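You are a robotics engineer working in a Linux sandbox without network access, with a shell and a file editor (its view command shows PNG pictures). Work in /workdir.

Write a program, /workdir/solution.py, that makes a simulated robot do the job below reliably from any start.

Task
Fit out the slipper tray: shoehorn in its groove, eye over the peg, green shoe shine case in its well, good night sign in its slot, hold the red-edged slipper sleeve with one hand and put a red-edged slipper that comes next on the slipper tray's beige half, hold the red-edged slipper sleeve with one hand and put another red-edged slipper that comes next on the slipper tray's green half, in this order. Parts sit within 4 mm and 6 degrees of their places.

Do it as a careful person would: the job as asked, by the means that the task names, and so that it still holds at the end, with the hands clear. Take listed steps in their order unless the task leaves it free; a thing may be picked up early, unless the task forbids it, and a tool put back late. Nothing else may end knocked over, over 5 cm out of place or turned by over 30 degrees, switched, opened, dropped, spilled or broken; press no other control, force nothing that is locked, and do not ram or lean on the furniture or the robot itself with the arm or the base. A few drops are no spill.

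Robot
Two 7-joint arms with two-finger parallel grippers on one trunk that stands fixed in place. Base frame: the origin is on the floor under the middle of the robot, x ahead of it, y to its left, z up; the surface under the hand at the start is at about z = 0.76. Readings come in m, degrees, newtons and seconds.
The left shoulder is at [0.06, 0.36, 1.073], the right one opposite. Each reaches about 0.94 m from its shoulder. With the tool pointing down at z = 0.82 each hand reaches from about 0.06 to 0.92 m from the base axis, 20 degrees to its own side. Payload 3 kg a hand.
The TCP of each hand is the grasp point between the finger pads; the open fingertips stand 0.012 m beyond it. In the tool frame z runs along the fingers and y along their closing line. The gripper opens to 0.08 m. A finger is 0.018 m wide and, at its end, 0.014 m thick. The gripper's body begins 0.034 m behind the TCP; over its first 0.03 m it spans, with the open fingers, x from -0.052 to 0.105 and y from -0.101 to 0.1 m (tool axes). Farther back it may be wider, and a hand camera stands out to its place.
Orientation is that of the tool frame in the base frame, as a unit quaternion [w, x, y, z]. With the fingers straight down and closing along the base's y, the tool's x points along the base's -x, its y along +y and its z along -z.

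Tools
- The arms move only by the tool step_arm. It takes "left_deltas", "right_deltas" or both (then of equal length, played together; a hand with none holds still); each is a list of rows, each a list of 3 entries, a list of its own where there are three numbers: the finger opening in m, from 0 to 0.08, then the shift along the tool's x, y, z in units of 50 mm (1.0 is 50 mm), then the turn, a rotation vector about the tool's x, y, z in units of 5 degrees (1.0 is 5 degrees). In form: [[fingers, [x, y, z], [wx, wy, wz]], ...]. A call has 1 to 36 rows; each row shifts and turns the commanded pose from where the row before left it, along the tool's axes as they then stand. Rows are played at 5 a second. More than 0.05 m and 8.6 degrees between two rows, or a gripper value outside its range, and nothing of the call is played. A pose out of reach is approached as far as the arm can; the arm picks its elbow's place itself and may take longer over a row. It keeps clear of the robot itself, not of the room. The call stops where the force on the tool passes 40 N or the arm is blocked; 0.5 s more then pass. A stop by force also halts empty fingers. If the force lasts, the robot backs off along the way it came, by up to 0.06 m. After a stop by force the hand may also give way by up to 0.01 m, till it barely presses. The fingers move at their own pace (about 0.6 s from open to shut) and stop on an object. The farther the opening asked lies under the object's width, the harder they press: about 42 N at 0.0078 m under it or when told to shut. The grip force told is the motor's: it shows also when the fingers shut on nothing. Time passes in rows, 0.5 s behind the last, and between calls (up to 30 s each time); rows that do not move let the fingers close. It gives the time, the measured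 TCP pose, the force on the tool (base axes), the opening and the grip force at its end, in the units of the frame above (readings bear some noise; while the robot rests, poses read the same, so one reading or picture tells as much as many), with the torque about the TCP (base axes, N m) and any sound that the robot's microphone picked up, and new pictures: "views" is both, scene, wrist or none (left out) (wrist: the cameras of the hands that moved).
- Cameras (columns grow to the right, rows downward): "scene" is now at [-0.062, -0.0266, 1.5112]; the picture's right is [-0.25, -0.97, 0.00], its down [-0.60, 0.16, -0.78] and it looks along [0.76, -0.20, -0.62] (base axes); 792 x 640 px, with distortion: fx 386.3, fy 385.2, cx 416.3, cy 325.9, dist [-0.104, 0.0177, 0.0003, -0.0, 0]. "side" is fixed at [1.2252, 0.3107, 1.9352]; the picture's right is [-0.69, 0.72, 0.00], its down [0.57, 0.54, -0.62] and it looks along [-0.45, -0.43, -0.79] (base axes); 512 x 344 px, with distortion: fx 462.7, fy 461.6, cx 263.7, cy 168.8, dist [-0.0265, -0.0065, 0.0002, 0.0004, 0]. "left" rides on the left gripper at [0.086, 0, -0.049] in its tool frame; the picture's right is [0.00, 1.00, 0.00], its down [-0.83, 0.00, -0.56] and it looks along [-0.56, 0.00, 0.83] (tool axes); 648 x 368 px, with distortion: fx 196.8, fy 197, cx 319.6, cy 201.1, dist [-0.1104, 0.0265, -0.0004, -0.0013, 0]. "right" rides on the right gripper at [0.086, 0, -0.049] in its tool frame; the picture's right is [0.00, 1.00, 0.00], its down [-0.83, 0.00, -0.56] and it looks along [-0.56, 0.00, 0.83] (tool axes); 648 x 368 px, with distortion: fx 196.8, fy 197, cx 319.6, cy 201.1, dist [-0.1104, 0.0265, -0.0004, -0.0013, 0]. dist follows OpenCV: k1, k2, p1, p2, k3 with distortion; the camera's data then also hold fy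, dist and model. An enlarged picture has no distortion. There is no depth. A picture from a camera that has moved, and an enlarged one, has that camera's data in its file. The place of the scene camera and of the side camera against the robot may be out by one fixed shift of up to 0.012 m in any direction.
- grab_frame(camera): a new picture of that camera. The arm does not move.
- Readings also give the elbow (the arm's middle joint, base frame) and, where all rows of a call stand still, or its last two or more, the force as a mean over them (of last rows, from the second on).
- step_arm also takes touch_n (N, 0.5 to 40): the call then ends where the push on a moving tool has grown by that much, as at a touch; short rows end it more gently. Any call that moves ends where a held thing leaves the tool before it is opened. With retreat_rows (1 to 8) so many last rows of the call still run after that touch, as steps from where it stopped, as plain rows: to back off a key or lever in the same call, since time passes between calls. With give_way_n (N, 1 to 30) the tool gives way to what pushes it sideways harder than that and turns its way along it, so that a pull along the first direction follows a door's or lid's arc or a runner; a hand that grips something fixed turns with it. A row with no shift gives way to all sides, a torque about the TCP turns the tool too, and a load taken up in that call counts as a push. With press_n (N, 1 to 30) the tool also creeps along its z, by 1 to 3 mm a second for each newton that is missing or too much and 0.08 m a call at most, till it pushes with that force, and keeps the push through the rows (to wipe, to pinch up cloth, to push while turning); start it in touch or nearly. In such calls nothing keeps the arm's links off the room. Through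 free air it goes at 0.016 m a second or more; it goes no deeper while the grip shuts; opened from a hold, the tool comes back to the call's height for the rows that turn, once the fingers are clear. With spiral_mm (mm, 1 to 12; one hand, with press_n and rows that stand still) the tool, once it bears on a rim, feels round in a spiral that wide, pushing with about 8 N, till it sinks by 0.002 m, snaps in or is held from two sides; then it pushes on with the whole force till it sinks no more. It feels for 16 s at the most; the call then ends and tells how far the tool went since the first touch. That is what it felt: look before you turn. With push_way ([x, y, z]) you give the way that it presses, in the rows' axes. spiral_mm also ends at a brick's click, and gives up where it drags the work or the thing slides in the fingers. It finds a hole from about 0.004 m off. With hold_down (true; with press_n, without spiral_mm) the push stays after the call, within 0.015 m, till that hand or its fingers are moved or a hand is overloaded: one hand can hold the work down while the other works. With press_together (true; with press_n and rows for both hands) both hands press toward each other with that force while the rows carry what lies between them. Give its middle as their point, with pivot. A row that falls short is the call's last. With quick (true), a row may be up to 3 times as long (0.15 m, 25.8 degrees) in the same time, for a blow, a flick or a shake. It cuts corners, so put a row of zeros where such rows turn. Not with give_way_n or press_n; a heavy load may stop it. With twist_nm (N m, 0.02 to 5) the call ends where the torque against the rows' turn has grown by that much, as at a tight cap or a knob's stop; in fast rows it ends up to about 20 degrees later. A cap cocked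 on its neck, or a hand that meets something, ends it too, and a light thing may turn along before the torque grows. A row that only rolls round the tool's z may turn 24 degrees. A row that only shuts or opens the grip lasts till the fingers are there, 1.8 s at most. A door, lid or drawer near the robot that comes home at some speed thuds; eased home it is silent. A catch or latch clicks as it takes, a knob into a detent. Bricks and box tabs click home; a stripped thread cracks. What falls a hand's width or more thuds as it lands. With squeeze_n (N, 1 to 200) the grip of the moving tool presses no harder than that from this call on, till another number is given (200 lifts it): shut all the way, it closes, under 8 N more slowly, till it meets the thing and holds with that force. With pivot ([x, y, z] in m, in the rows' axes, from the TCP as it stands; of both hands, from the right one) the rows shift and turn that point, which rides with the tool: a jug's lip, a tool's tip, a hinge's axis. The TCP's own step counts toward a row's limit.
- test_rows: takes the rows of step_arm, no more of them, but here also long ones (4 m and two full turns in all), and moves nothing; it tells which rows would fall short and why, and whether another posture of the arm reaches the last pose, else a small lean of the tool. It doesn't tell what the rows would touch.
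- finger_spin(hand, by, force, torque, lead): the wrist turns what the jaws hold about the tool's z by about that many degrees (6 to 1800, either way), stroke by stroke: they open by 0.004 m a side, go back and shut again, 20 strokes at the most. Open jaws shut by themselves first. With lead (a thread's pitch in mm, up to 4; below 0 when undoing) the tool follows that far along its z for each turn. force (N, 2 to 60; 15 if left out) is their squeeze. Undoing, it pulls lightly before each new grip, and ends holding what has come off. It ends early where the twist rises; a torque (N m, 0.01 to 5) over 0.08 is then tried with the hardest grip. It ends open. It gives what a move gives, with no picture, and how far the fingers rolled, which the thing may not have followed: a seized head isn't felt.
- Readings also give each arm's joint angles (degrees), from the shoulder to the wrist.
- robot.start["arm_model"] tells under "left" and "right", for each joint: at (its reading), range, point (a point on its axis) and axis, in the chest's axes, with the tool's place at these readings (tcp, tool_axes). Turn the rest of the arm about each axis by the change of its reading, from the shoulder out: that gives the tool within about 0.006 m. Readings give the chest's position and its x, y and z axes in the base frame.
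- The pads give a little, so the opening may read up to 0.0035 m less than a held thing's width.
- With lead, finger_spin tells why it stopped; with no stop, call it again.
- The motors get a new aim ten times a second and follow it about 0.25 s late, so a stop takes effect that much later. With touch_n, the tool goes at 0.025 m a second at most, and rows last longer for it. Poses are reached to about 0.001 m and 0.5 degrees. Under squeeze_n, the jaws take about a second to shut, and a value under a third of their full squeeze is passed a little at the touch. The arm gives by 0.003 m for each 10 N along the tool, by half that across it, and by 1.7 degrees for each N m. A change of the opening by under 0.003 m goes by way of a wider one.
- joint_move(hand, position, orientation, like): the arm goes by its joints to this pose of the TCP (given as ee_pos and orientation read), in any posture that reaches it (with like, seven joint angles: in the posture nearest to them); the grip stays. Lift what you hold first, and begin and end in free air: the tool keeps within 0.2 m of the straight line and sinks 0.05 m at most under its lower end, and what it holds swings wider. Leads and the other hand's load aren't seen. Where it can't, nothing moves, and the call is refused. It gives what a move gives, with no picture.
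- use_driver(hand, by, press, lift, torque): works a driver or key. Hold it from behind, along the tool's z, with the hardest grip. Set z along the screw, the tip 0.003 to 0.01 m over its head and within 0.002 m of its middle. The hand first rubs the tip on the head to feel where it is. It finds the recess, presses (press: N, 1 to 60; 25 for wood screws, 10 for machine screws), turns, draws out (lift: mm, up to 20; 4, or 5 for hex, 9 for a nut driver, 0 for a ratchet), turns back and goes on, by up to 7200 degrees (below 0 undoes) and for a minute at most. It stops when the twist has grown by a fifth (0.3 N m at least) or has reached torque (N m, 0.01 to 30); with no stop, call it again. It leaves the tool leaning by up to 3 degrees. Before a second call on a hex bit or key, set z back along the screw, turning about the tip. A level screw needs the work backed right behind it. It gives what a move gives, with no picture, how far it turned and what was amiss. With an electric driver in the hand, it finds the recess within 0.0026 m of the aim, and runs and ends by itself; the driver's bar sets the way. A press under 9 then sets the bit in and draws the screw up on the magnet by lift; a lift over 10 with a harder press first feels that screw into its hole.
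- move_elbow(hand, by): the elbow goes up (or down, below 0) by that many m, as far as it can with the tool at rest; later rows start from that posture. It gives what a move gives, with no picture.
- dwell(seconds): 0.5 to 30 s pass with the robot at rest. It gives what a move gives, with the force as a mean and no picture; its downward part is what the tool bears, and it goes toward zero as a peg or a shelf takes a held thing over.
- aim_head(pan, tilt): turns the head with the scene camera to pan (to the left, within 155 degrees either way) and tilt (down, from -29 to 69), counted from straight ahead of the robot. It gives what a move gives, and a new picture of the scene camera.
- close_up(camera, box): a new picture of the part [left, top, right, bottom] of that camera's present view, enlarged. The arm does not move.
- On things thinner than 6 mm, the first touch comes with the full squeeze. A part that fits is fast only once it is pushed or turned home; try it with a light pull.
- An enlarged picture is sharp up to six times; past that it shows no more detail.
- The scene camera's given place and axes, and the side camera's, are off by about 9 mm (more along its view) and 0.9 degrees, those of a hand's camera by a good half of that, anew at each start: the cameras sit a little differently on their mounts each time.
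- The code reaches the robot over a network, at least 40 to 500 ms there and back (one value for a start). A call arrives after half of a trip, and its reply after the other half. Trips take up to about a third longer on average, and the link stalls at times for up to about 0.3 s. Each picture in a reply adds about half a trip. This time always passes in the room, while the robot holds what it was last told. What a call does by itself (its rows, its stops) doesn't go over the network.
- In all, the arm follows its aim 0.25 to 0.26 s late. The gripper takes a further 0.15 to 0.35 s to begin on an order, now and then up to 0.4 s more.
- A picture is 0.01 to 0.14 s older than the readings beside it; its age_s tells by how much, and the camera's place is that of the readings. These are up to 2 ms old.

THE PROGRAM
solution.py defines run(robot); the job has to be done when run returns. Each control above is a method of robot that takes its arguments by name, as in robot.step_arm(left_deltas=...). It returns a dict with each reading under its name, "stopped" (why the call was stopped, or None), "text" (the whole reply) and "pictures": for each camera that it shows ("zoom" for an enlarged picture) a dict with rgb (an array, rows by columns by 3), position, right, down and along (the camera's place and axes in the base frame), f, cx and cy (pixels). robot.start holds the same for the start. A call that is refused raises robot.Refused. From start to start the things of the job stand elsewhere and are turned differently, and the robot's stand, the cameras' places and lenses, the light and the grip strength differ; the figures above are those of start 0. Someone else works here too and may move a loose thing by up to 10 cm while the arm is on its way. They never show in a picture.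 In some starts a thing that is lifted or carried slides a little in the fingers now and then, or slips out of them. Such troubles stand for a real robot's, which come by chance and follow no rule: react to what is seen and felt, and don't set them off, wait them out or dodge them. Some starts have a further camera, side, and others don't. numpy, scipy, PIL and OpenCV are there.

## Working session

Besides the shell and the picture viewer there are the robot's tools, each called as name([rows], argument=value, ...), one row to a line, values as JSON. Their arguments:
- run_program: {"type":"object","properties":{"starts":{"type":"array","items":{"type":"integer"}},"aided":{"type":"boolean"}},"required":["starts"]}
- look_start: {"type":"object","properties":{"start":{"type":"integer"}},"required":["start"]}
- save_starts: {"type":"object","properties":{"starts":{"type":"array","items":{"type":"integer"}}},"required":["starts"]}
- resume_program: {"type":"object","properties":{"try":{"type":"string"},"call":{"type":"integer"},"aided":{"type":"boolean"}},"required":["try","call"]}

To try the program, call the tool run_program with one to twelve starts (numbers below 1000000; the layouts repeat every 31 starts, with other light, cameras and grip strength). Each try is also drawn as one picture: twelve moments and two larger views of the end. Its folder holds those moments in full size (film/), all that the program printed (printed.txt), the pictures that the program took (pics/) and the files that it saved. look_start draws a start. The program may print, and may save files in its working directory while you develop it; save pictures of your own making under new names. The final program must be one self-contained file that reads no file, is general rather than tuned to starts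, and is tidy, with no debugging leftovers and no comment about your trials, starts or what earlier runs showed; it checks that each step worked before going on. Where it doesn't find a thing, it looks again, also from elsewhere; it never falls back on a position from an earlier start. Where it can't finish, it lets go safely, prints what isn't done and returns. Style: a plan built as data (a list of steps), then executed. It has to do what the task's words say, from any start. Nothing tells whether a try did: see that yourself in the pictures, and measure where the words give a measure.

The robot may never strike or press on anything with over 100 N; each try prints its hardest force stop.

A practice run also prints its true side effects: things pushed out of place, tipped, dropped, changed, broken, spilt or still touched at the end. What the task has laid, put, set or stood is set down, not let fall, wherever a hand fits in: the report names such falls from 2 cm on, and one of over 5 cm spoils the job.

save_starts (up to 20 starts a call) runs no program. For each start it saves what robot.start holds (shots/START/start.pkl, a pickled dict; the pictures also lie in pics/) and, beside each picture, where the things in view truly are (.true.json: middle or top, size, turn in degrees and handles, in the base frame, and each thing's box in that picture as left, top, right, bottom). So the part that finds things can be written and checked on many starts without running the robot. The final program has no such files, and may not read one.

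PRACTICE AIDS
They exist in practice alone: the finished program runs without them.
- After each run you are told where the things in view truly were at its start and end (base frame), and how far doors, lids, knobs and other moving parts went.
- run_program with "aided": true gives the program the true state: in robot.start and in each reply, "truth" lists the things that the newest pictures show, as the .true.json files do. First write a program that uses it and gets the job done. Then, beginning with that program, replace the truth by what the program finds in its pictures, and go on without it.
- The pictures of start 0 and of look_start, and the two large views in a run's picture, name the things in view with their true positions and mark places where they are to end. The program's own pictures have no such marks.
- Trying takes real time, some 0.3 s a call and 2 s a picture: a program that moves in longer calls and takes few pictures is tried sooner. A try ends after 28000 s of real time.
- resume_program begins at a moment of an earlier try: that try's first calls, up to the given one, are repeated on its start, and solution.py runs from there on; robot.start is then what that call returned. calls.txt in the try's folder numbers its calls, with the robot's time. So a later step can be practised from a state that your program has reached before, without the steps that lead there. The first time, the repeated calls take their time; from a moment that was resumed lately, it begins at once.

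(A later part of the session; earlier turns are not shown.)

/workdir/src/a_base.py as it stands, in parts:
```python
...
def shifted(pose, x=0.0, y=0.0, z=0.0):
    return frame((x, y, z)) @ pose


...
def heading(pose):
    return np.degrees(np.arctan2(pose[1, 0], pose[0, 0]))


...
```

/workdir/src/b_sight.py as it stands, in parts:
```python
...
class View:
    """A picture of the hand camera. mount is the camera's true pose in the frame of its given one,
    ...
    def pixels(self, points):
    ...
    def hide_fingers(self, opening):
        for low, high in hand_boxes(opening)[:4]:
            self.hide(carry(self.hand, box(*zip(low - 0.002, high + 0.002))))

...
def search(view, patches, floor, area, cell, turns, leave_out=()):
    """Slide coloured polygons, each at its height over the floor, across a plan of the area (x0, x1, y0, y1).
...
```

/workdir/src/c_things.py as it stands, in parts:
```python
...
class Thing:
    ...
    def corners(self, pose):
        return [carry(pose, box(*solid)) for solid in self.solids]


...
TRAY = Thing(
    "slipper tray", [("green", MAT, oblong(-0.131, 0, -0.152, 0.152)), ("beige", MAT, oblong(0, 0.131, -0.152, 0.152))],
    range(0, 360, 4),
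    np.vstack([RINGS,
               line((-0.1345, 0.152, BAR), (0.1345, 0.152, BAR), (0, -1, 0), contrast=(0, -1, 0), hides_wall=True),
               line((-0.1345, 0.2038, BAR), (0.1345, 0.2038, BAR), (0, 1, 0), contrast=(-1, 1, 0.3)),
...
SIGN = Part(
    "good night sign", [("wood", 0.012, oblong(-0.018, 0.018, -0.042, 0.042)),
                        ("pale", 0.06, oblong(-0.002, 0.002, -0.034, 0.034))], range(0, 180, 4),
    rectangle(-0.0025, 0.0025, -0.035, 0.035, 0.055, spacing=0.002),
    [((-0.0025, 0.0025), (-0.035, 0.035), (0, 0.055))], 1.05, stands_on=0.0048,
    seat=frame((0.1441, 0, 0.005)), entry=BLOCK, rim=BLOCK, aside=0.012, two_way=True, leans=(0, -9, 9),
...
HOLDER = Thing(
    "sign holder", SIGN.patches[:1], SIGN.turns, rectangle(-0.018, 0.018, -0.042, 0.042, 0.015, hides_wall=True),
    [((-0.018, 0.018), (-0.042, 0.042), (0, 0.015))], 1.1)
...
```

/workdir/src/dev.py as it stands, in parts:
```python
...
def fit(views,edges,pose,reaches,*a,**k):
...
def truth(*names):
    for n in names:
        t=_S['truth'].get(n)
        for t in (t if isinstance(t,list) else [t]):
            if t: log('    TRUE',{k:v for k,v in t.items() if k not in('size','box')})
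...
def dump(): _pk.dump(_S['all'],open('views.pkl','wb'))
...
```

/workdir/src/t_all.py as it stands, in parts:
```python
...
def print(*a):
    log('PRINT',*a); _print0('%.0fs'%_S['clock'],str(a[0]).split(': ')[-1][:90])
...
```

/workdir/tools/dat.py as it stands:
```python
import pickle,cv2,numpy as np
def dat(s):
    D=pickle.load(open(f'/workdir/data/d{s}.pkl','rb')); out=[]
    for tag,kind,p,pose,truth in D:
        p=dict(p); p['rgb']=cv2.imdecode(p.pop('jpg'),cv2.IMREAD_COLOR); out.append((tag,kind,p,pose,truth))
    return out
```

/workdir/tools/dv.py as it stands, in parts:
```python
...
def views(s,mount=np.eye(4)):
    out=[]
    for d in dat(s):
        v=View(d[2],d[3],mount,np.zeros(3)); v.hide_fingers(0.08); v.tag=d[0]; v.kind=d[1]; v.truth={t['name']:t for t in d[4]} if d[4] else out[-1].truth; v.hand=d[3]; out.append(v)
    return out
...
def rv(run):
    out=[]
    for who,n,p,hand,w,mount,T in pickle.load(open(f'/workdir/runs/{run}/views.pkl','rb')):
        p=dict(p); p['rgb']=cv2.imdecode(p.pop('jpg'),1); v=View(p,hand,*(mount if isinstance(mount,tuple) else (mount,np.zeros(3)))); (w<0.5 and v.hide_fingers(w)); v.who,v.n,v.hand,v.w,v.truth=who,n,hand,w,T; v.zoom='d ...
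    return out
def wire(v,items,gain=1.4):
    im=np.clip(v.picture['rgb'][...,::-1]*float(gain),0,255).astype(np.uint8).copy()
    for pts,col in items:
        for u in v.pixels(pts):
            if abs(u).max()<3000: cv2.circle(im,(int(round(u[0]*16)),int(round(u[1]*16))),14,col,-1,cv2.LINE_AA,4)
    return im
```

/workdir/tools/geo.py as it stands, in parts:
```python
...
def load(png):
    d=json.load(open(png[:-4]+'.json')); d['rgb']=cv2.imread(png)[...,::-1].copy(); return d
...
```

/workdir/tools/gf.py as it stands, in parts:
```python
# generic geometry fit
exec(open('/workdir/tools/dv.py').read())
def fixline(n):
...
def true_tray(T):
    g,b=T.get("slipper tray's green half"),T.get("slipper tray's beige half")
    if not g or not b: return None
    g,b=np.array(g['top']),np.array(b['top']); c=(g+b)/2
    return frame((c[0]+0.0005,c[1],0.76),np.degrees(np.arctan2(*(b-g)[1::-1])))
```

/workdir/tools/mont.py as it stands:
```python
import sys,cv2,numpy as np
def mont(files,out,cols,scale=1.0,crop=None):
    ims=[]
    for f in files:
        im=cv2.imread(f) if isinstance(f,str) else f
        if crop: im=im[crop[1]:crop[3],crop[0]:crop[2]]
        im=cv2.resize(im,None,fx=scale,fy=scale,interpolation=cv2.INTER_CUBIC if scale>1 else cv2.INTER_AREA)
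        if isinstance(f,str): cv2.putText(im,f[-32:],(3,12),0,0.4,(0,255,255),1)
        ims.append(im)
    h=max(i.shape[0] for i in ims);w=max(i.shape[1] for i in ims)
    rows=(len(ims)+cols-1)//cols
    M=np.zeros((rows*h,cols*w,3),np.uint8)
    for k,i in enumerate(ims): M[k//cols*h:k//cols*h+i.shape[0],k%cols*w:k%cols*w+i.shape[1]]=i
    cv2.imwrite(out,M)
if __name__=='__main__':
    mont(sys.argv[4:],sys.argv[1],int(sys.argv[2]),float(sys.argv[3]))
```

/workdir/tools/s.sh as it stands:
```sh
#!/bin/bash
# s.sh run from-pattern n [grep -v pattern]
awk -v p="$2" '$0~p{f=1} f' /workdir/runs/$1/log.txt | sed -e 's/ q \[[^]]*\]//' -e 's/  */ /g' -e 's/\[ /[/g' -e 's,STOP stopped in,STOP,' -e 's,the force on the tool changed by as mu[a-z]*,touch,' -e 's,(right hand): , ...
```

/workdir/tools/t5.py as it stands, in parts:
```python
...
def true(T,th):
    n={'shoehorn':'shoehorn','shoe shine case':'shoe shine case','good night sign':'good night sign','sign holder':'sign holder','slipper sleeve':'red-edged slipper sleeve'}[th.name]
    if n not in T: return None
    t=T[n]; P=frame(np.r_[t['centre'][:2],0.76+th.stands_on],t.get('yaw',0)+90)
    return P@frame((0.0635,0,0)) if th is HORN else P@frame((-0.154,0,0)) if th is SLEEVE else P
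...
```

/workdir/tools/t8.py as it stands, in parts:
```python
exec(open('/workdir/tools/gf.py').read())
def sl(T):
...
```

```bash
cd /workdir; cat src/t_pinch.py; ls runs/030_start14 | head -5; W=190 tools/s.sh 030_start14 "feel" 40 "travel|fit |spot|lag" | tail -34
```

```text
def run(robot):
    _S['lag']=0
    job=Job(_Rob(robot)); R,L=job.right,job.left
    try:
        job.calibrate(); R.opening=0.
        S=job.find_sleeve()
        job.travel(S@tool((0.06,0,0.05),180)); R.feel(0.03,pace=0.004)
        for name,op,x,y,yaw,force in 3*(('30',0.03,0.284,0,180,6),('50',0.05,0.284,0,180,6),('50hard',0.05,0.284,0,180,12),('70',0.07,0.28,0,180,6)):
            R.play(R.still(6),press_n=28,hold_down=True)
            L.opening=op; spot=S@tool((x,y,0.05),yaw)
            L.move(shifted(spot,z=0.03),spot); L.feel(0.045,pace=0.005); z=L.pose[2,3]; t=_S['clock']
            L.press(force,rest=4); L.opening=0.; L.press(force,rest=6); w0=L.width; g0=L.readings['left_grip_force']; t=_S['clock']-t
            L.grip(0.,rows=5); w1=L.width; g1=L.readings['left_grip_force']
            out=[]
            try:
                L.nudge(0,-0.016,0.04,pace=0.015); out.append('[%.1f]'%(L.width*1e3))
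                for k in range(14):
                    L.move(shifted(L.aim,0,0.0025,0.001),rest=3); F=L.readings['left_wrist_force']; out.append('%.0f'%norm(F))
                    if norm(F)>8 or L.readings['left_grip_force']<5: break
            except Setback as e: out.append('X')
            print(name,'z%.0f t%.0f w%.1f g%.0f w%.1f g%.0f'%(z*1e3,t,w0*1e3,g0,w1*1e3,g1),' '.join(out),'w%.1f g%.0f'%(L.width*1e3,L.readings['left_grip_force']))
            L.move(S@tool((x-0.008,y,0.05),yaw),pace=0.015)
            L.grip(0.04,rows=3); L.nudge(z=0.04)
    except Exception: print(_tb.format_exc())
    dump()
calls.txt
film
film.png
log.txt
pics
55.5 #21 grip<run<<module> l 5 [592. 347.2 790.5 -90.5 0.2 0.3] F [-0.3, -1.3, 6.7] w2.0/0.0 g4/25 
57.0 #22 move<nudge<run l 3 [590.9 331.7 827.7 -90.5 0.3 0.2] F [0.0, 0.5, -1.1] w1.5/0.0 g3/26 
58.5 #23 move<run<<module> l 4 [591.2 334.1 828.2 -90.4 0.3 0.2] F [-0.5, 0.5, -0.5] w1.5/0.0 g4/25 
59.6 #24 move<run<<module> l 2 [591. 340.3 808.7 -90.5 -0.3 -0.2] F [-0.4, 0.2, 0.4] w1.5/0.0 g4/25 
61.4 #25 grip<run<<module> l 3 [590.4 340. 809. -90. -0.2 -0.2] F [0.7, 0.3, -0.5] w39.6/0.0 g0/25 
62.3 #26 move<nudge<run l 1 [590.2 340.1 849.1 -90. -0.2 -0.2] F [-0.7, 0.9, -1.3] w39.6/0.0 g0/25 
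64.3 #27 run<<module><_run_code r 6 [593.2 126.4 784.4 -90.4 0.6 0.6] F [-2.9, -3.9, 29.9] w39.6/0.0 g0/24 
65.9 #28 move<run<<module> l 2 [591.3 347.2 809.7 -90.5 -0.2 -0.1] F [-0.7, -0.6, 0.5] w49.7/0.0 g0/25 
67.9 #29 feel<run<<module> l 10 [591.6 347.4 790.5 -90.5 -0.2 -0.1] F [-0.9, 0.4, 1.0] w49.8/0.0 g0/25 STOP row 6 (left hand): touch 
69.4 #30 press<run<<module> l 4 [592.1 347.8 789.7 -90.5 -0.2 -0.1] F [-0.2, 0.6, 5.7] w49.8/0.0 g0/25 
76.2 #31 press<run<<module> l 6 [592.5 347.4 790.2 -90.2 0.2 -0. ] F [-0.7, -0.6, 6.8] w2.3/0.0 g4/24 
77.9 #32 grip<run<<module> l 5 [592.5 347.4 790.2 -90.2 0.2 -0. ] F [-0.1, -1.0, 5.9] w2.3/0.0 g4/25 
79.2 #33 move<nudge<run l 3 [591.7 332.1 828.7 -90.2 0.2 -0. ] F [0.2, 2.5, -1.1] w1.6/0.0 g32/25 
80.8 #34 move<run<<module> l 4 [592.2 334.2 829.3 -90.2 0.2 -0. ] F [-0.2, 1.0, -0.2] w1.6/0.0 g32/25 
82.3 #35 move<run<<module> l 4 [592.2 336.7 830.4 -90.2 0.2 -0. ] F [0.0, 0.1, -0.3] w1.6/0.0 g32/25 
83.9 #36 move<run<<module> l 4 [592.2 338.7 831.2 -90.2 0.2 -0. ] F [0.6, -1.4, -0.2] w1.6/0.0 g32/25 
85.4 #37 move<run<<module> l 4 [591.7 341.4 831.4 -90.2 0.2 -0. ] F [0.1, -2.1, -1.2] w1.6/0.0 g31/25 
86.9 #38 move<run<<module> l 4 [591.9 343.2 832.4 -90.2 0. 0.2] F [0.3, -3.6, -1.6] w1.6/0.0 g32/25 
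88.4 #39 move<run<<module> l 4 [592. 344.7 833.4 -90.3 0. 0.2] F [1.8, -5.2, -3.3] w1.6/0.0 g32/25 
90.0 #40 move<run<<module> l 4 [591.8 346.7 834.7 -90.3 0. 0. ] F [0.2, -8.1, -2.8] w1.6/0.0 g32/25 
91.1 #41 move<run<<module> l 2 [590.8 341.4 810.3 -90.2 0.1 0.1] F [0.0, 0.1, 0.6] w1.6/0.0 g32/25 
92.8 #42 grip<run<<module> l 3 [591. 341.4 810. -90.2 0.1 -0.4] F [-0.3, 0.4, -0.5] w39.5/0.0 g0/25 
94.5 #43 move<nudge<run l 1 [591.5 341.4 850.1 -90.2 0.1 -0.4] F [-0.6, 0.0, -0.5] w39.5/0.0 g0/25 
96.4 #44 run<<module><_run_code r 6 [593.4 128.6 784.3 -90.3 0.8 0.6] F [-1.1, 0.4, 26.1] w39.5/0.0 g0/26 
98.1 #45 move<run<<module> l 2 [592.1 348.2 810.5 -90.6 0.1 0.1] F [0.1, 0.4, 0.0] w49.5/0.0 g0/25 
100.0 #46 feel<run<<module> l 10 [591.8 347.9 790.9 -90.6 0.1 0.1] F [0.0, 0.3, 0.8] w49.5/0.0 g0/25 STOP row 6 (left hand): touch 
101.6 #47 press<run<<module> l 4 [592.7 348.2 789.8 -90.8 -0.1 0.1] F [-2.1, 1.3, 11.3] w49.6/0.0 g0/25 
105.5 #48 press<run<<module> l 6 [593.2 347.5 790.2 -90.4 -0.2 0.4] F [-1.1, 0.8, 12.5] w1.7/0.0 g32/24 
107.2 #49 grip<run<<module> l 5 [593.2 347.5 790.2 -90.4 -0.2 0.4] F [-0.9, 0.3, 12.4] w1.7/0.0 g32/25 
108.5 #50 move<nudge<run l 3 [592. 333.4 825.2 -90.3 0. 0.2] F [0.6, 4.0, 0.4] w1.7/0.0 g32/25 
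110.0 #51 move<run<<module> l 4 [592.6 334.7 825.9 -90.4 -0.1 0.2] F [-0.5, 2.7, 0.7] w1.7/0.0 g32/25 
111.6 #52 move<run<<module> l 4 [592.8 336.8 826.2 -90.4 -0.2 0.2] F [-0.4, 2.0, 0.1] w1.7/0.0 g32/26 
113.1 #53 move<run<<module> l 4 [592.3 338.7 827.4 -90.4 -0.2 0.2] F [1.1, 0.7, -0.8] w1.7/0.0 g32/25 
114.6 #54 move<run<<module> l 4 [592.7 341.4 828.5 -90.4 -0.2 0.2] F [0.4, -0.4, -0.6] w1.7/0.0 g32/25 
```

```bash
cd /workdir; for s in 14 18; do cat runs/028_start$s/printed.txt | cut -c1-150 | head -12; W=140 tools/s.sh 028_start$s "== hold the sleeve" 400 "redness|travel|fit |spot|lag|SLIP|--" | head -24; done; for s in 13 14 18; do cat runs/027_start$s/printed.txt | cut -c1-150 | head; done
```

```text
base z790 w2.0 g0 X 1.1
50 z790 w1.7 g32 11/1.7 12/1.7 15/1.7
Traceback (most recent call last):
  File "solution.py", line 1347, in run
    L.move(shifted(spot,z=0.08),spot); L.feel(0.045,pace=0.005); z=L.pose[2,3]
    ~~~~~~^^^^^^^^^^^^^^^^^^^^^^^^^^^
  File "solution.py", line 161, in move
    raise Setback(f"the {self.side} arm did not arrive: {stopped or 'out of reach'}")
<run_path>.Setback: the left arm did not arrive: stopped in row 32 (right hand): the arm was blocked (hand on the other arm); the commanded pose is no

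base z791 w1.4 g32 10/1.4 12/1.4 14/1.4
50 z791 w1.8 g0 4/1.9 4/1.9 4/1.9 3/1.6 X 1.0
Traceback (most recent call last):
  File "solution.py", line 1347, in run
    L.move(shifted(spot,z=0.08),spot); L.feel(0.045,pace=0.005); z=L.pose[2,3]
    ~~~~~~^^^^^^^^^^^^^^^^^^^^^^^^^^^
  File "solution.py", line 161, in move
    raise Setback(f"the {self.side} arm did not arrive: {stopped or 'out of reach'}")
<run_path>.Setback: the left arm did not arrive: stopped in row 31 (right hand): the arm was blocked; the commanded pose is now the measured one

226s hold the sleeve and put a slipper on the beige half: the fingers met something on their way down to the heel
245s hold the sleeve and put a slipper on the beige half: the fingers met something on their way down to the heel
265s hold the sleeve and put a slipper on the beige half: the fingers met something on their way down to the heel
283s hold the sleeve and put a slipper on the beige half: the fingers met something on their way down to the heel
308s hold the sleeve and put a slipper on the beige half: the fingers did not close on the heel
308s Not done: hold the sleeve and put a slipper on the beige half; hold the sleeve and put a slipper on the green half
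clock 320.1
176s hold the sleeve and put a slipper on the beige half: the fingers met something on their way down to the heel
193s hold the sleeve and put a slipper on the beige half: the fingers met something on their way down to the heel
238s hold the sleeve and put a slipper on the beige half: the slipper for the beige half does not lie right
297s hold the sleeve and put a slipper on the green half: the fingers met something on their way down to the heel
342s The slipper tray is fitted out.
clock 354.9
181s hold the sleeve and put a slipper on the beige half: the right arm did not arrive: stopped in row 9 (right hand): the held thing left the tool; t
199s hold the sleeve and put a slipper on the beige half: the fingers met something on their way down to the heel
216s hold the sleeve and put a slipper on the beige half: the fingers met something on their way down to the heel
233s hold the sleeve and put a slipper on the beige half: the fingers met something on their way down to the heel
252s hold the sleeve and put a slipper on the beige half: the fingers met something on their way down to the heel
252s Not done: hold the sleeve and put a slipper on the beige half; hold the sleeve and put a slipper on the green half
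clock 264.2
```

```bash
cd /workdir; for s in 33 44 49 52 59; do echo "--- $s"; W=135 tools/s.sh 031_start$s "== hold the sleeve" 600 "redness|travel|fit |spot|SLEEVE|--" | awk '/grip<pinch_heel/{f=1} f' | sed -e 's/ F \[[^]]*\]//' | head -13; done
```

```text
--- 33
156.8 #108 grip<pinch_heel r 4 [590.9 -0.4 779.5 89.2 0.3 0.2] w1.5/66.6 g24/23 
158.1 #109 move<draw_out<_do r 3 [590.7 -9.2 794.2 89.2 1.8 0.1] w1.5/66.1 g24/21 
160.5 #110 move<draw_out<_do r 9 [589.9 -121.7 838.7 89.5 6.6 -0. ] w1.5/66.2 g24/23 
163.2 #111 move<draw_out<_do r 10 [587.8 -244.6 898.2 89.5 13.5 -0.1] w1.5/66.1 g24/22 
166.5 #112 move<draw_out<_do r 13 [590.2 -96.7 1093.2 89.3 45.1 0.1] w1.5/65.7 g25/20 
169.5 #113 move<_spread r 12 [763.4 -180.2 1054.8 89.3 45.2 -0. ] w1.5/65.7 g24/21 
171.8 #114 move<_spread r 8 [818.8 -307. 1035.1 89. 37.5 -0.1] w1.5/65.2 g24/21 
175.2 #115 move<_spread r 13 [847.6 -497.1 916.2 88.8 15.5 -0.1] w1.5/59.1 g24/21 
177.9 #116 move<_spread r 10 [859.4 -401.1 785.8 89. 0.1 -2. ] w1.5/59.5 g24/22 
177.9 SLIP heel [864. -404. 779.5] toe [865. -153. 771.] yaw 89.8 roll -3
177.9 SLIP heel [590. 5.5 763. ] toe [593. 251.5 765.5] yaw 89.3 roll 0
179.4 #119 move<settle r 1 [860.1 -400.9 782.8 89.5 0.1 -3. ] w1.5/59.7 g24/22 
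181.1 #120 feel<put_down<settle r 5 [859.7 -400.8 779.3 89.5 0.1 -3. ] w1.5/59.7 g25/22 STOP row 5 touch 
--- 44
178.0 #125 grip<pinch_heel r 4 [589. -44.4 777.4 89.5 0. 0.2] w1.4/66.1 g37/26 
179.7 #126 move<draw_out<_do r 3 [589. -53.6 791.7 89.5 1.5 -0. ] w1.4/64.6 g38/26 
182.1 #127 move<draw_out<_do r 9 [587.6 -169.3 837. 89.5 6.4 -0.1] w1.4/64.6 g37/25 
184.8 #128 move<draw_out<_do r 10 [586.4 -293.5 896.6 89.4 13. -0.1] w1.4/64.4 g37/26 
188.0 #129 move<draw_out<_do r 13 [587.8 -147. 1090.9 89.1 45.3 0.2] w1.4/58.0 g37/23 
191.2 #130 move<_spread r 13 [781.6 -222.5 1054.2 89.1 45. 0. ] w1.4/47.6 g37/26 
194.2 #131 move<_spread r 8 [829.5 -357.5 1034.3 88.8 37.9 -0.1] w1.4/47.6 g38/26 
197.6 #132 move<_spread r 13 [842.3 -546.9 915.4 88.8 15.8 -0. ] w1.4/47.0 g37/25 
199.8 #133 move<_spread r 10 [851.4 -481.6 822. 88.7 4.4 -1. ] w1.4/24.2 g36/0 STOP row 8 the held thing left the t
199.8 PRINT beige half: the right arm did not arrive: stopped in row 8 the held thing left the tool; the commanded pose is now the meas
202.2 #134 grip<regroup<carry_out r 3 [850.9 -482. 821. 88.8 4.4 -0.8] w1.4/38.6 g37/0 
203.2 #135 move<regroup<carry_out r 2 [850.7 -482.3 848.2 88.6 4.4 -0.8] w1.4/38.6 g37/0 
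216.1 PRINT beige half: the right arm did not arrive: out of reach
--- 49
257.6 #148 grip<pinch_heel r 4 [590.2 3.8 779.9 89.1 -0.2 0. ] w1.9/67.7 g22/20 
259.1 #149 move<draw_out<_do r 3 [589.2 -5.7 794.1 89.2 1.6 -0.2] w1.9/67.5 g22/20 
261.8 #150 move<draw_out<_do r 9 [587.4 -120.9 840.2 89.2 6. -0. ] w1.9/67.7 g22/20 
264.6 #151 move<draw_out<_do r 10 [586.1 -244.4 897.7 89.3 13.1 -0. ] w1.9/67.7 g22/20 
268.2 #152 move<draw_out<_do r 13 [587.3 -97.3 1093.8 88.9 45. -0.2] w1.9/67.2 g22/19 
271.6 #153 move<_spread r 12 [760. -182.3 1054.8 88.4 44.8 -0. ] w1.9/67.2 g22/19 
274.1 #154 move<_spread r 8 [817. -310.3 1036.4 88.5 37.8 -0. ] w1.9/67.2 g22/19 
277.6 #155 move<_spread r 13 [848.8 -497.8 916.3 88.5 15.4 0.1] w1.9/64.3 g22/22 
280.5 #156 move<_spread r 10 [856.6 -401.4 785.1 88.5 -0. -1. ] w1.9/66.2 g22/22 
280.5 SLIP heel [856.5 -401. 777.5] toe [863.5 -155. 770. ] yaw 88.4 roll -3
280.5 SLIP heel [588. 7.5 763. ] toe [593.5 253.5 765.5] yaw 88.7 roll 0
284.6 #159 move<settle r 7 [857.2 -427.2 782.9 89.5 -0.1 -1.9] w1.9/66.2 g23/22 
285.9 #160 move<nudge<trim r 1 [857.1 -426.5 782.7 89.7 -0. -1.9] w1.9/66.1 g22/22 
--- 52
166.5 #107 grip<pinch_heel r 4 [589.9 4.3 779. 89.4 0. 0.3] w1.6/70.6 g29/18 
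167.8 #108 move<draw_out<_do r 3 [589.2 -5.7 794.4 89.4 1.4 0.2] w1.6/70.1 g29/17 
170.2 #109 move<draw_out<_do r 9 [587.6 -119.3 840. 89.1 6.4 0. ] w1.6/70.1 g29/16 
172.9 #110 move<draw_out<_do r 10 [586.4 -244.4 898.5 89.2 13.2 0.3] w1.6/67.8 g29/18 
176.3 #111 move<draw_out<_do r 13 [589.4 -98.7 1094.3 89.5 45.1 0.2] w1.6/67.5 g29/18 
179.3 #112 move<_spread r 12 [761.8 -181.8 1054.8 88.6 45.1 -0.3] w1.6/67.6 g29/18 
181.6 #113 move<_spread r 8 [819.6 -310.1 1033.3 88.6 37.8 0.1] w1.6/67.5 g29/19 
184.8 #114 move<_spread r 13 [848. -498.9 914. 89. 15.2 -0. ] w1.6/67.6 g29/19 
187.5 #115 move<_spread r 10 [855.5 -402.9 783.3 88.8 -0. -1.1] w1.6/67.6 g29/19 
187.5 SLIP heel [855.5 -402.5 776.5] toe [861. -156. 770.] yaw 88.7 roll -3
187.5 SLIP heel [590. 6.5 763. ] toe [595. 253. 765.] yaw 88.8 roll 0
189.8 #118 move<settle r 3 [855.8 -413.7 780.9 88.7 -0. -1.1] w1.6/67.6 g29/20 
190.6 #119 move<nudge<trim r 1 [854.4 -413.3 780.1 88.7 -0. -1. ] w1.6/67.6 g29/20 
--- 59
247.3 #148 grip<pinch_heel r 4 [589. 103.5 774. 89.7 -0.2 0.1] w1.7/65.0 g4/25 
248.7 #149 move<draw_out<_do r 3 [588.9 93.8 787.5 89.7 1.5 0.3] w1.7/63.7 g4/26 
251.2 #150 move<draw_out<_do r 9 [588.9 -21.7 832.5 89.6 6.1 0.1] w1.7/63.8 g4/26 
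253.9 #151 move<draw_out<_do r 10 [588.6 -144.5 890.5 89.7 12.9 0. ] w1.7/63.9 g4/28 
257.3 #152 move<draw_out<_do r 13 [590. 3.2 1086.4 89.8 44.9 0.1] w1.7/57.1 g4/25 
260.4 #153 move<_spread r 11 [716.6 -107.1 1055.7 88.4 45.3 0.2] w1.7/45.8 g4/27 
262.5 #154 move<_spread r 7 [786.9 -220.3 1034.9 88.1 37.3 0.1] w1.7/45.8 g4/27 
265.8 #155 move<_spread r 13 [836.7 -401.2 916.3 88.1 15.7 -0.3] w1.7/45.6 g3/26 
267.9 #156 move<_spread r 10 [837. -346.9 839.5 88.1 6.2 0.2] w1.7/24.6 g4/0 STOP row 7 the held thing left the tool
267.9 PRINT beige half: the right arm did not arrive: stopped in row 7 the held thing left the tool; the commanded pose is now the meas
269.6 #157 grip<regroup<carry_out r 3 [837. -347.7 839.2 88.1 6.2 0.5] w1.7/38.5 g4/0 
270.6 #158 move<regroup<carry_out r 1 [837. -348.6 849.1 88.1 6.2 0.5] w1.7/38.5 g4/0 
290.0 SLIP heel [862.5 -318. 772.5] toe [839.5 -562.5 780. ] yaw -95.4 roll 1
```

```bash
cd /workdir; W=135 tools/s.sh 027_start14 "== hold the sleeve" 600 "redness|fit |spot|SLEEVE|--" | awk '/grip<pinch_heel/{f=1} f' | sed -e 's/ F \[[^]]*\]//' | head -22; grep -n "def draw_out" -A32 runs/027_start14/solution.py
```

```text
214.4 #128 grip<pinch_heel r 4 [587.5 78.7 776.7 88.7 -0.1 -0.2] w1.6/70.7 
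216.2 #129 move<draw_out r 3 [587.6 69.2 791.8 88.7 -0.1 -0.2] w1.6/69.6 
218.8 #130 move<draw_out r 9 [588.6 -44.3 845.8 88.7 -0.2 0.1] w1.6/68.7 
221.8 #131 move<draw_out r 9 [587.7 -194.2 941.7 88.9 0.1 -0.2] w1.6/68.2 
225.3 #132 move<spread r 13 [845.2 -281.5 943.5 89. -0.2 0. ] w1.6/68.3 
225.3 SLIP heel [845. -279.5 944. ] toe [852. -95.5 779. ] yaw 87.8 roll -2
225.3 SLIP heel [588. 83. 763.] toe [593.5 329. 765. ] yaw 88.7 roll 0
229.5 #135 move<spread r 13 [846.9 -297.3 785.3 87.2 -0.2 0.1] w1.6/68.8 
229.5 SLIP heel [847. -297.5 781. ] toe [860. -51. 770.] yaw 87.0 roll -2
229.5 SLIP heel [588. 83. 763.] toe [593.5 329. 765. ] yaw 88.7 roll 0
231.3 #138 move<spread r 1 [846.1 -299.1 783.1 88.1 0.2 0.1] w1.6/68.8 
232.8 #139 feel<spread r 4 [846.2 -299.4 777.9 88.1 0.2 0.1] w1.6/68.8 
234.5 #140 grip<spread r 3 [846.1 -299.4 778. 88.5 0.2 0.1] w1.6/80.1 
235.9 #141 move<nudge<spread r 3 [847.2 -299.1 827.5 88.5 0.2 0.1] w1.6/80.1 
237.6 #142 move<travel<lies_right r 5 [811.2 -209.1 923. 90. 20. -0.2] w1.6/80.1 
237.6 SLIP heel [846. -299. 768.] toe [853.5 -53. 770. ] yaw 88.3 roll 0
237.6 SLIP heel [588. 83.5 763. ] toe [593.5 330. 765. ] yaw 88.7 roll 0
237.6 PRINT beige half: the slipper for the beige half does not lie right
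239.4 #145 move<regroup<carry_out r 1 [811.4 -210. 922.8 90. 19.8 -0.2] w1.6/80.1 
245.0 #146 move<travel<find_heel r 24 [842.7 -349.7 873.1 -92.3 30.1 -0.4] w1.6/0.0 
245.0 SLIP heel [846. -299. 768.] toe [853.5 -53. 770. ] yaw 88.3 roll 0
245.0 SLIP heel [588. 83.5 763. ] toe [593. 330. 765.] yaw 88.8 roll 0
1109:    def draw_out(self):
1110-        """Lift the heel, going backward till the toe has left the sleeve."""
1111-        arm, start = self.right, self.right.aim @ self.in_hand
1112-        place = inv(self.sleeve_home) @ start
1113-        back = max(place[0, 3] - HEEL_CLEAR, 0) * (abs(place[1, 3]) < 0.07)
1114-        for share, rise, pace in ((0.035, 0.015, 0.008), (0.45, 0.07, 0.015), (1, HANGING, 0.02)):
1115-            arm.move(shifted(start @ HEEL_GRIP, *(-share * back * self.sleeve_home[:2, 0]), rise), pace=pace)
1116-
1117-    def over_half(self, height, ahead=0.0):
1118-        """The tool pose that has the held heel over its place, leaning no more than the reach asks for."""
1119-        for roll in range(0, -10, -1):
1120-            pose = self.places[TRAY] @ self.held.seat @ frame((ahead, 0, height), roll=roll) @ inv(self.in_hand)
1121-            if self.right.spare_reach(pose) > 0.01:
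1122-                break
1123-        return pose
1124-
1125-    def gauge_slipper(self, droop):
1126-        """Measure how the slipper is shifted and turned in the fingers, and where the tray is."""
1127-        arm = self.right
1128-        expected = arm.pose @ self.in_hand @ frame(tilt=droop)
1129-        views = self.look(carry(expected, INSOLE[:, :3]))
1130-        for view in views:
1131-            view.hide_fingers(arm.width)
1132-        pose, share = fit(views, INSOLE, expected, (0.01, 0.005, 0.003, 0.0015), DANGLING, tolerance=0.0006)
1133-        if share > 0.5:
1134-            change = inv(arm.pose @ self.in_hand) @ pose
1135-            self.in_hand = self.in_hand @ frame((*change[:2, 3], 0), heading(change))
1136-        for view, corners in product(views, self.held.corners(pose)):
1137-            view.hide(corners)
1138-        self.check_tray(views, may_travel=False)
1139-
1140-    def spread(self):
1141-        """Let the hanging slipper down on its half of the mat, toe first."""
```

```bash
cd /workdir; ls runs/031_start44/film runs/031_start59/film | tr '\n' ' '; cat > tools/t10.py <<'E'
exec(open('/workdir/tools/dv.py').read())
ims=[]
for run,lo,hi in (('031_start44',135,165),('031_start59',158,170)):
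    V=[v for v in rv(run) if lo<=v.n<=hi and not v.zoom]
    for v in V[:4]:
        im=wire(v,[],1.2); cv2.putText(im,'%s %d %s'%(run,v.n,v.who),(5,15),0,0.5,(0,255,255),1); ims.append(im)
    print(run,[(v.n,v.who) for v in V])
while len(ims)%3: ims.append(0*ims[0])
cv2.imwrite('/workdir/view/a.png',cv2.resize(np.vstack([np.hstack(ims[i:i+3]) for i in range(0,len(ims),3)]),None,fx=0.75,fy=0.75,interpolation=cv2.INTER_AREA))
E
python3 tools/t10.py
```

```text
runs/031_start44/film: 00_0s.png 01_26s.png 02_53s.png 03_72s.png 04_91s.png 05_108s.png 06_136s.png 07_163s.png 08_194s.png 09_235s.png 10_295s.png 11_328s.png  runs/031_start59/film: 00_0s.png 01_34s.png 02_56s.png 03_76s.png 04_99s.png 05_127s.png 06_170s.png 07_214s.png 08_266s.png 09_313s.png 10_393s.png 11_486s.png 031_start44 [(138, 'find_heel'), (140, 'survey'), (145, 'find_heel'), (147, 'survey'), (149, 'survey'), (151, 'survey'), (153, 'survey'), (155, 'survey'), (157, 'survey'), (160, 'find_heel'), (163, 'pinch_heel')]
031_start59 [(161, 'find_heel'), (163, 'survey'), (166, 'find_heel'), (169, 'find_heel')]
```

View /workdir/view/a.png

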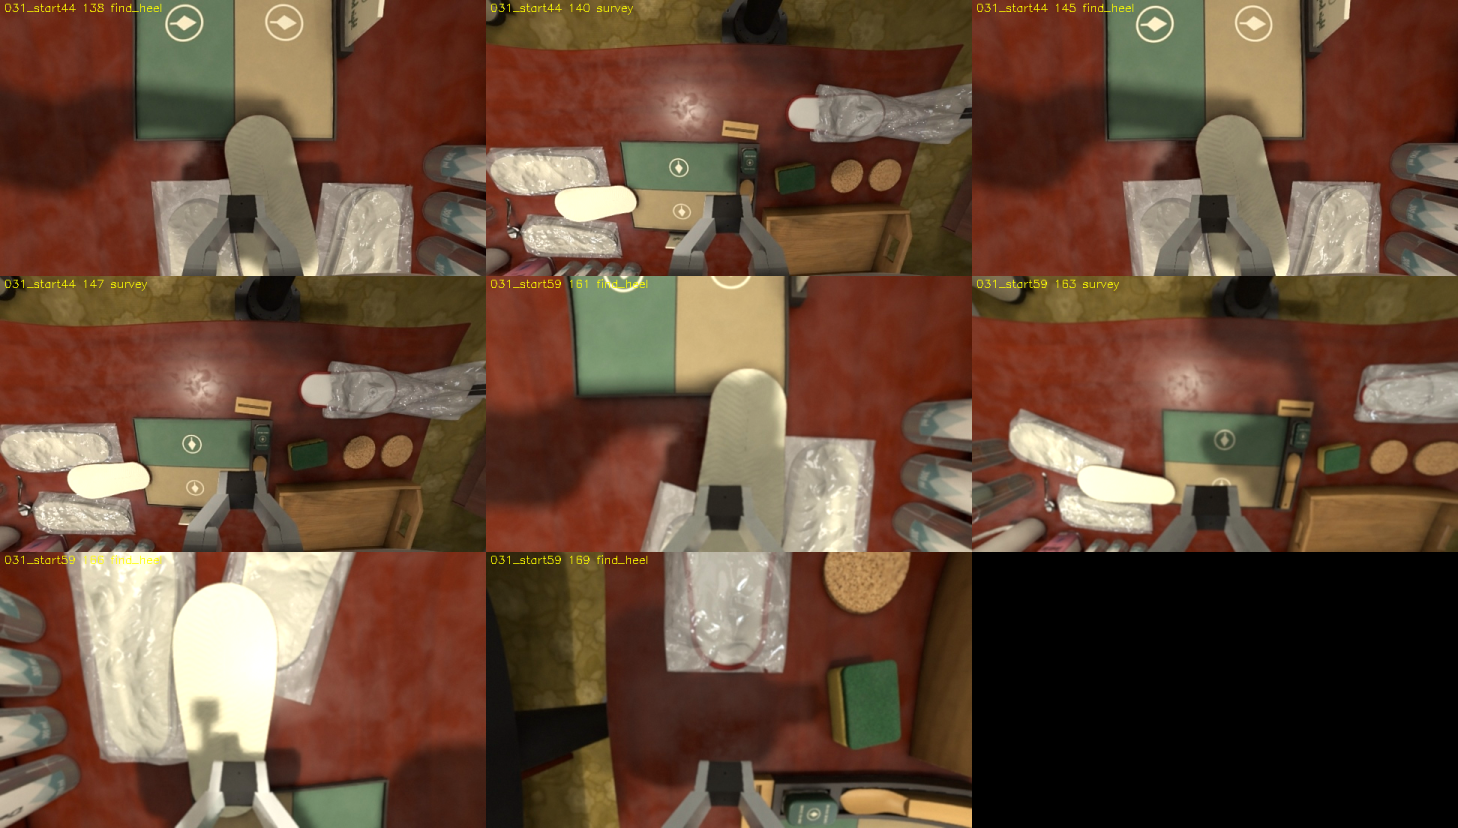

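```bash
cd /workdir; cat > tools/t11.py <<'E'
exec(open('/workdir/tools/dv.py').read())
ims=[]
for run in ('031_start34','031_start38','031_start51'):
    V=rv(run); m=V[6].mount
    for v in V[:5]:
        v.mount=m
        t=v.truth.get('good night sign') or V[4].truth['good night sign']
        u=v.pixels(np.array(t['centre'])[None])[0].astype(int)
        im=wire(v,[],1.2); im=cv2.copyMakeBorder(im,200,200,200,200,0)
        c=im[u[1]+200-50:u[1]+250,u[0]+150:u[0]+250] if 0<=u[0]<648 and 0<=u[1]<368 else np.zeros((100,100,3),np.uint8)
        ims.append(cv2.resize(c,None,fx=2.4,fy=2.4,interpolation=cv2.INTER_CUBIC))
    print(run,t)
cv2.imwrite('/workdir/view/a.png',np.vstack([np.hstack(ims[i:i+5]) for i in range(0,len(ims),5)]))
E
python3 tools/t11.py; ls runs/0{19,20,21,22,23,24,25,26,27}*/views.pkl | wc -l; python3 - <<'E'
import json,glob
for s in (3,):
    for t in json.load(open(glob.glob(f'/workdir/shots/{s}/pics/*scene*.true.json')[0])): print({k:v for k,v in t.items() if k in('name','centre','top','size','turn')})
E
```

```text
031_start34 {'name': 'good night sign', 'centre': [0.625, 0.014, 0.792], 'size': [0.07, 0.005, 0.055], 'yaw': -78.0, 'tilt': 0, 'foot_top_z': [0.765, 0.82]}
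031_start38 {'name': 'good night sign', 'centre': [0.635, 0.021, 0.792], 'size': [0.07, 0.005, 0.055], 'yaw': -87.0, 'tilt': 0, 'foot_top_z': [0.765, 0.82]}
031_start51 {'name': 'good night sign', 'centre': [0.611, 0.011, 0.792], 'size': [0.07, 0.005, 0.055], 'yaw': -92.0, 'tilt': 0, 'foot_top_z': [0.765, 0.82]}
27ls: cannot access 'runs/019*/views.pkl': No such file or directory
ls: cannot access 'runs/023*/views.pkl': No such file or directory
ls: cannot access 'runs/025*/views.pkl': No such file or directory
Traceback (most recent call last):
  File "<stdin>", line 3, in <module>
AttributeError: 'str' object has no attribute 'items'
```

View /workdir/view/a.png

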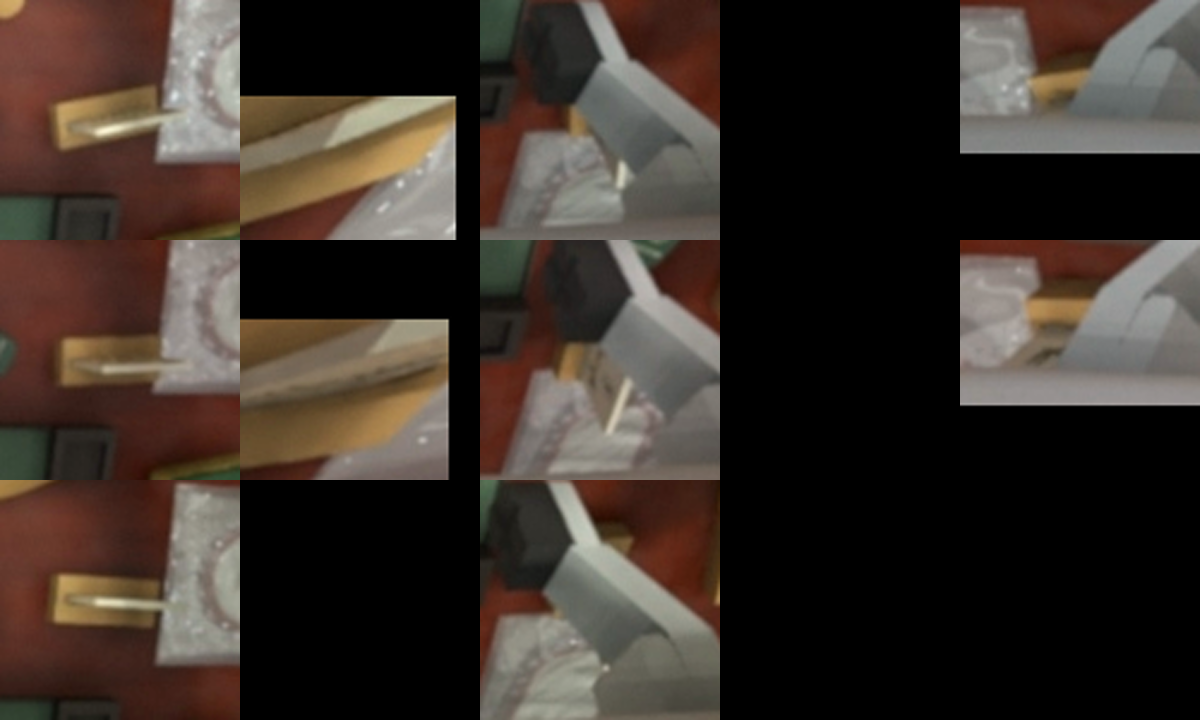

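```bash
cd /workdir; cat > tools/t12.py <<'E'
exec(open('/workdir/tools/gf.py').read())
import pickle
# cache of survey views with truth
runs=[p.split('/')[-2] for p in sorted(glob.glob('/workdir/runs/*/views.pkl'))]
out=[]
for run in runs:
    try: V=rv(run)
    except Exception as e: print(run,e); continue
    if len(V)<7 or V[0].who!='survey': print('skip',run,V[0].who if V else ''); continue
    v=V[0]; later=[w for w in V[5:] if not np.allclose(w.mount,np.eye(4))]
    if not later: continue
    raw=pickle.load(open(f'/workdir/runs/{run}/views.pkl','rb')); k=V.index(later[0]); m=raw[k][5]
    mount,offset=m if isinstance(m,tuple) else (m,np.zeros(3))
    if 'good night sign' not in v.truth: print('no truth',run); continue
    out.append((run,v.picture,v.hand,mount,offset,v.truth))
pickle.dump(out,open('/workdir/data/over.pkl','wb')); print(len(out))
E
python3 tools/t12.py; cat > tools/t13.py <<'E'
exec(open('/workdir/tools/gf.py').read())
DESK=(0.36,1.08,-0.8,0.55)
for run,p,hand,mount,offset,T in pickle.load(open('/workdir/data/over.pkl','rb')):
    v=View(p,hand,mount,offset); v.hide_fingers(0.08); tray=true_tray(T); t=T['good night sign']
    res=[]
    for thing in (SIGN,HOLDER):
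        good=[(0,0)];bad=[(0,0,0,0)]
        for score,pose in search(v,thing.patches,0.76,DESK,thing.cell,thing.turns,TRAY.corners(tray))[:6]:
            pose,share=fit([v],thing.edges,shifted(pose,z=thing.stands_on),(0.008,0.004,0.002),tolerance=0.0003)
            if norm(pose[:2,3]-t['centre'][:2])<0.015 and abs((heading(pose)-t['yaw']-90+90)%180-90)<10: good.append((score,share))
            else: bad.append((score,share,*pose[:2,3]))
        res.append('%.2f %.2f | %.2f %.2f (%.2f %.2f)'%(*max(good,key=sum),*max(bad,key=lambda b:b[0]+b[1])))
    print(run,t['centre'][:2],'   '.join(res))
E
python3 tools/t13.py
```

```text
skip 026_start13 
skip 026_start14 
skip 026_start18 
skip 026_start7 
skip 030_start14 survey
skip 030_start18 survey
34
020_start11 [0.617, -0.168] 0.56 0.96 | 0.42 0.82 (1.03 -0.05)   0.58 1.00 | 0.71 0.87 (0.55 -0.35)
020_start21 [0.628, -0.13] 0.50 1.00 | 0.30 0.83 (0.57 -0.06)   0.55 1.00 | 0.54 0.88 (0.49 -0.14)
020_start6 [0.655, -0.009] 0.48 1.00 | 0.35 0.88 (0.84 -0.49)   0.58 0.97 | 0.71 0.77 (0.52 -0.08)
021_start0 [0.598, -0.147] 0.50 1.00 | 0.28 0.72 (0.89 -0.08)   0.00 0.00 | 0.69 0.85 (0.48 -0.29)
021_start11 [0.617, -0.168] 0.54 0.95 | 0.43 0.82 (1.03 -0.05)   0.58 1.00 | 0.73 0.87 (0.55 -0.35)
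021_start13 [0.632, -0.166] 0.50 1.00 | 0.28 0.64 (0.63 -0.19)   0.54 0.97 | 0.71 0.50 (0.53 -0.17)
021_start21 [0.628, -0.13] 0.49 1.00 | 0.30 0.87 (0.57 -0.05)   0.56 1.00 | 0.72 0.72 (0.52 -0.08)
021_start28 [0.65, -0.008] 0.44 0.97 | 0.37 0.78 (0.65 0.02)   0.63 1.00 | 0.73 0.51 (0.52 0.02)
021_start6 [0.655, -0.009] 0.45 1.00 | 0.32 0.73 (0.84 -0.51)   0.62 0.97 | 0.54 0.92 (0.53 -0.06)
022_start0 [0.598, -0.147] 0.50 1.00 | 0.28 0.59 (0.89 -0.07)   0.00 0.00 | 0.68 0.87 (0.48 -0.29)
022_start11 [0.617, -0.168] 0.54 0.97 | 0.29 0.77 (0.63 -0.19)   0.59 1.00 | 0.71 0.87 (0.55 -0.35)
022_start13 [0.632, -0.166] 0.52 1.00 | 0.27 0.62 (0.63 -0.20)   0.54 0.97 | 0.72 0.50 (0.53 -0.17)
022_start23 [0.65, -0.171] 0.46 1.00 | 0.30 0.46 (0.68 -0.16)   0.53 0.97 | 0.67 0.57 (0.48 -0.19)
022_start5 [0.648, 0.0] 0.41 0.97 | 0.35 0.73 (0.65 0.04)   0.58 0.97 | 0.50 0.92 (0.48 0.07)
022_start6 [0.655, -0.009] 0.47 1.00 | 0.31 0.69 (0.65 0.03)   0.60 0.99 | 0.51 0.95 (0.54 -0.02)
024_start13 [0.632, -0.166] 0.52 1.00 | 0.27 0.55 (0.63 -0.20)   0.55 0.97 | 0.71 0.51 (0.53 -0.17)
024_start14 [0.614, -0.085] 0.53 1.00 | 0.35 0.62 (0.49 -0.12)   0.69 1.00 | 0.70 0.69 (0.49 -0.11)
024_start18 [0.638, -0.186] 0.42 0.95 | 0.30 0.89 (0.85 -0.50)   0.48 1.00 | 0.73 0.60 (0.55 -0.09)
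024_start19 [0.596, -0.052] 0.56 1.00 | 0.33 0.92 (0.78 -0.76)   0.00 0.00 | 0.68 0.82 (0.48 -0.12)
027_start13 [0.632, -0.166] 0.53 1.00 | 0.28 0.58 (0.63 -0.19)   0.56 0.97 | 0.72 0.50 (0.53 -0.17)
027_start14 [0.614, -0.085] 0.52 1.00 | 0.36 0.67 (0.49 -0.11)   0.68 1.00 | 0.53 0.92 (0.49 -0.04)
027_start18 [0.638, -0.186] 0.43 1.00 | 0.34 0.79 (0.56 -0.05)   0.48 1.00 | 0.73 0.63 (0.55 -0.09)
031_start31 [0.598, -0.147] 0.52 1.00 | 0.29 0.89 (0.85 -0.52)   0.55 0.99 | 0.70 0.85 (0.48 -0.29)
031_start33 [0.625, -0.091] 0.39 0.95 | 0.27 0.54 (0.62 -0.05)   0.59 0.51 | 0.72 0.77 (0.52 -0.13)
031_start34 [0.625, 0.014] 0.40 0.85 | 0.29 0.96 (0.77 -0.74)   0.00 0.00 | 0.67 0.68 (0.52 -0.11)
031_start38 [0.635, 0.021] 0.45 0.97 | 0.33 0.96 (0.78 -0.78)   0.54 0.84 | 0.51 0.95 (0.53 -0.04)
031_start42 [0.617, -0.168] 0.45 1.00 | 0.25 0.63 (0.91 -0.75)   0.62 1.00 | 0.71 0.79 (0.55 -0.35)
031_start44 [0.632, -0.166] 0.50 1.00 | 0.35 0.50 (0.53 -0.18)   0.59 0.99 | 0.71 0.68 (0.53 -0.17)
031_start47 [0.647, 0.009] 0.59 1.00 | 0.39 0.83 (0.64 -0.02)   0.61 1.00 | 0.71 0.68 (0.50 -0.17)
031_start49 [0.638, -0.186] 0.45 0.95 | 0.34 0.73 (0.57 -0.05)   0.53 1.00 | 0.72 0.57 (0.55 -0.09)
031_start51 [0.611, 0.011] 0.43 0.76 | 0.31 0.91 (0.78 -0.75)   0.62 1.00 | 0.75 0.74 (0.52 -0.07)
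031_start52 [0.628, -0.13] 0.48 1.00 | 0.31 0.74 (0.57 -0.06)   0.61 1.00 | 0.59 0.86 (0.49 -0.14)
031_start56 [0.651, -0.169] 0.46 1.00 | 0.29 0.73 (1.04 0.46)   0.48 1.00 | 0.68 0.55 (0.50 -0.19)
031_start59 [0.65, -0.008] 0.45 0.95 | 0.35 0.76 (0.65 0.02)   0.66 1.00 | 0.74 0.58 (0.52 0.02)
```

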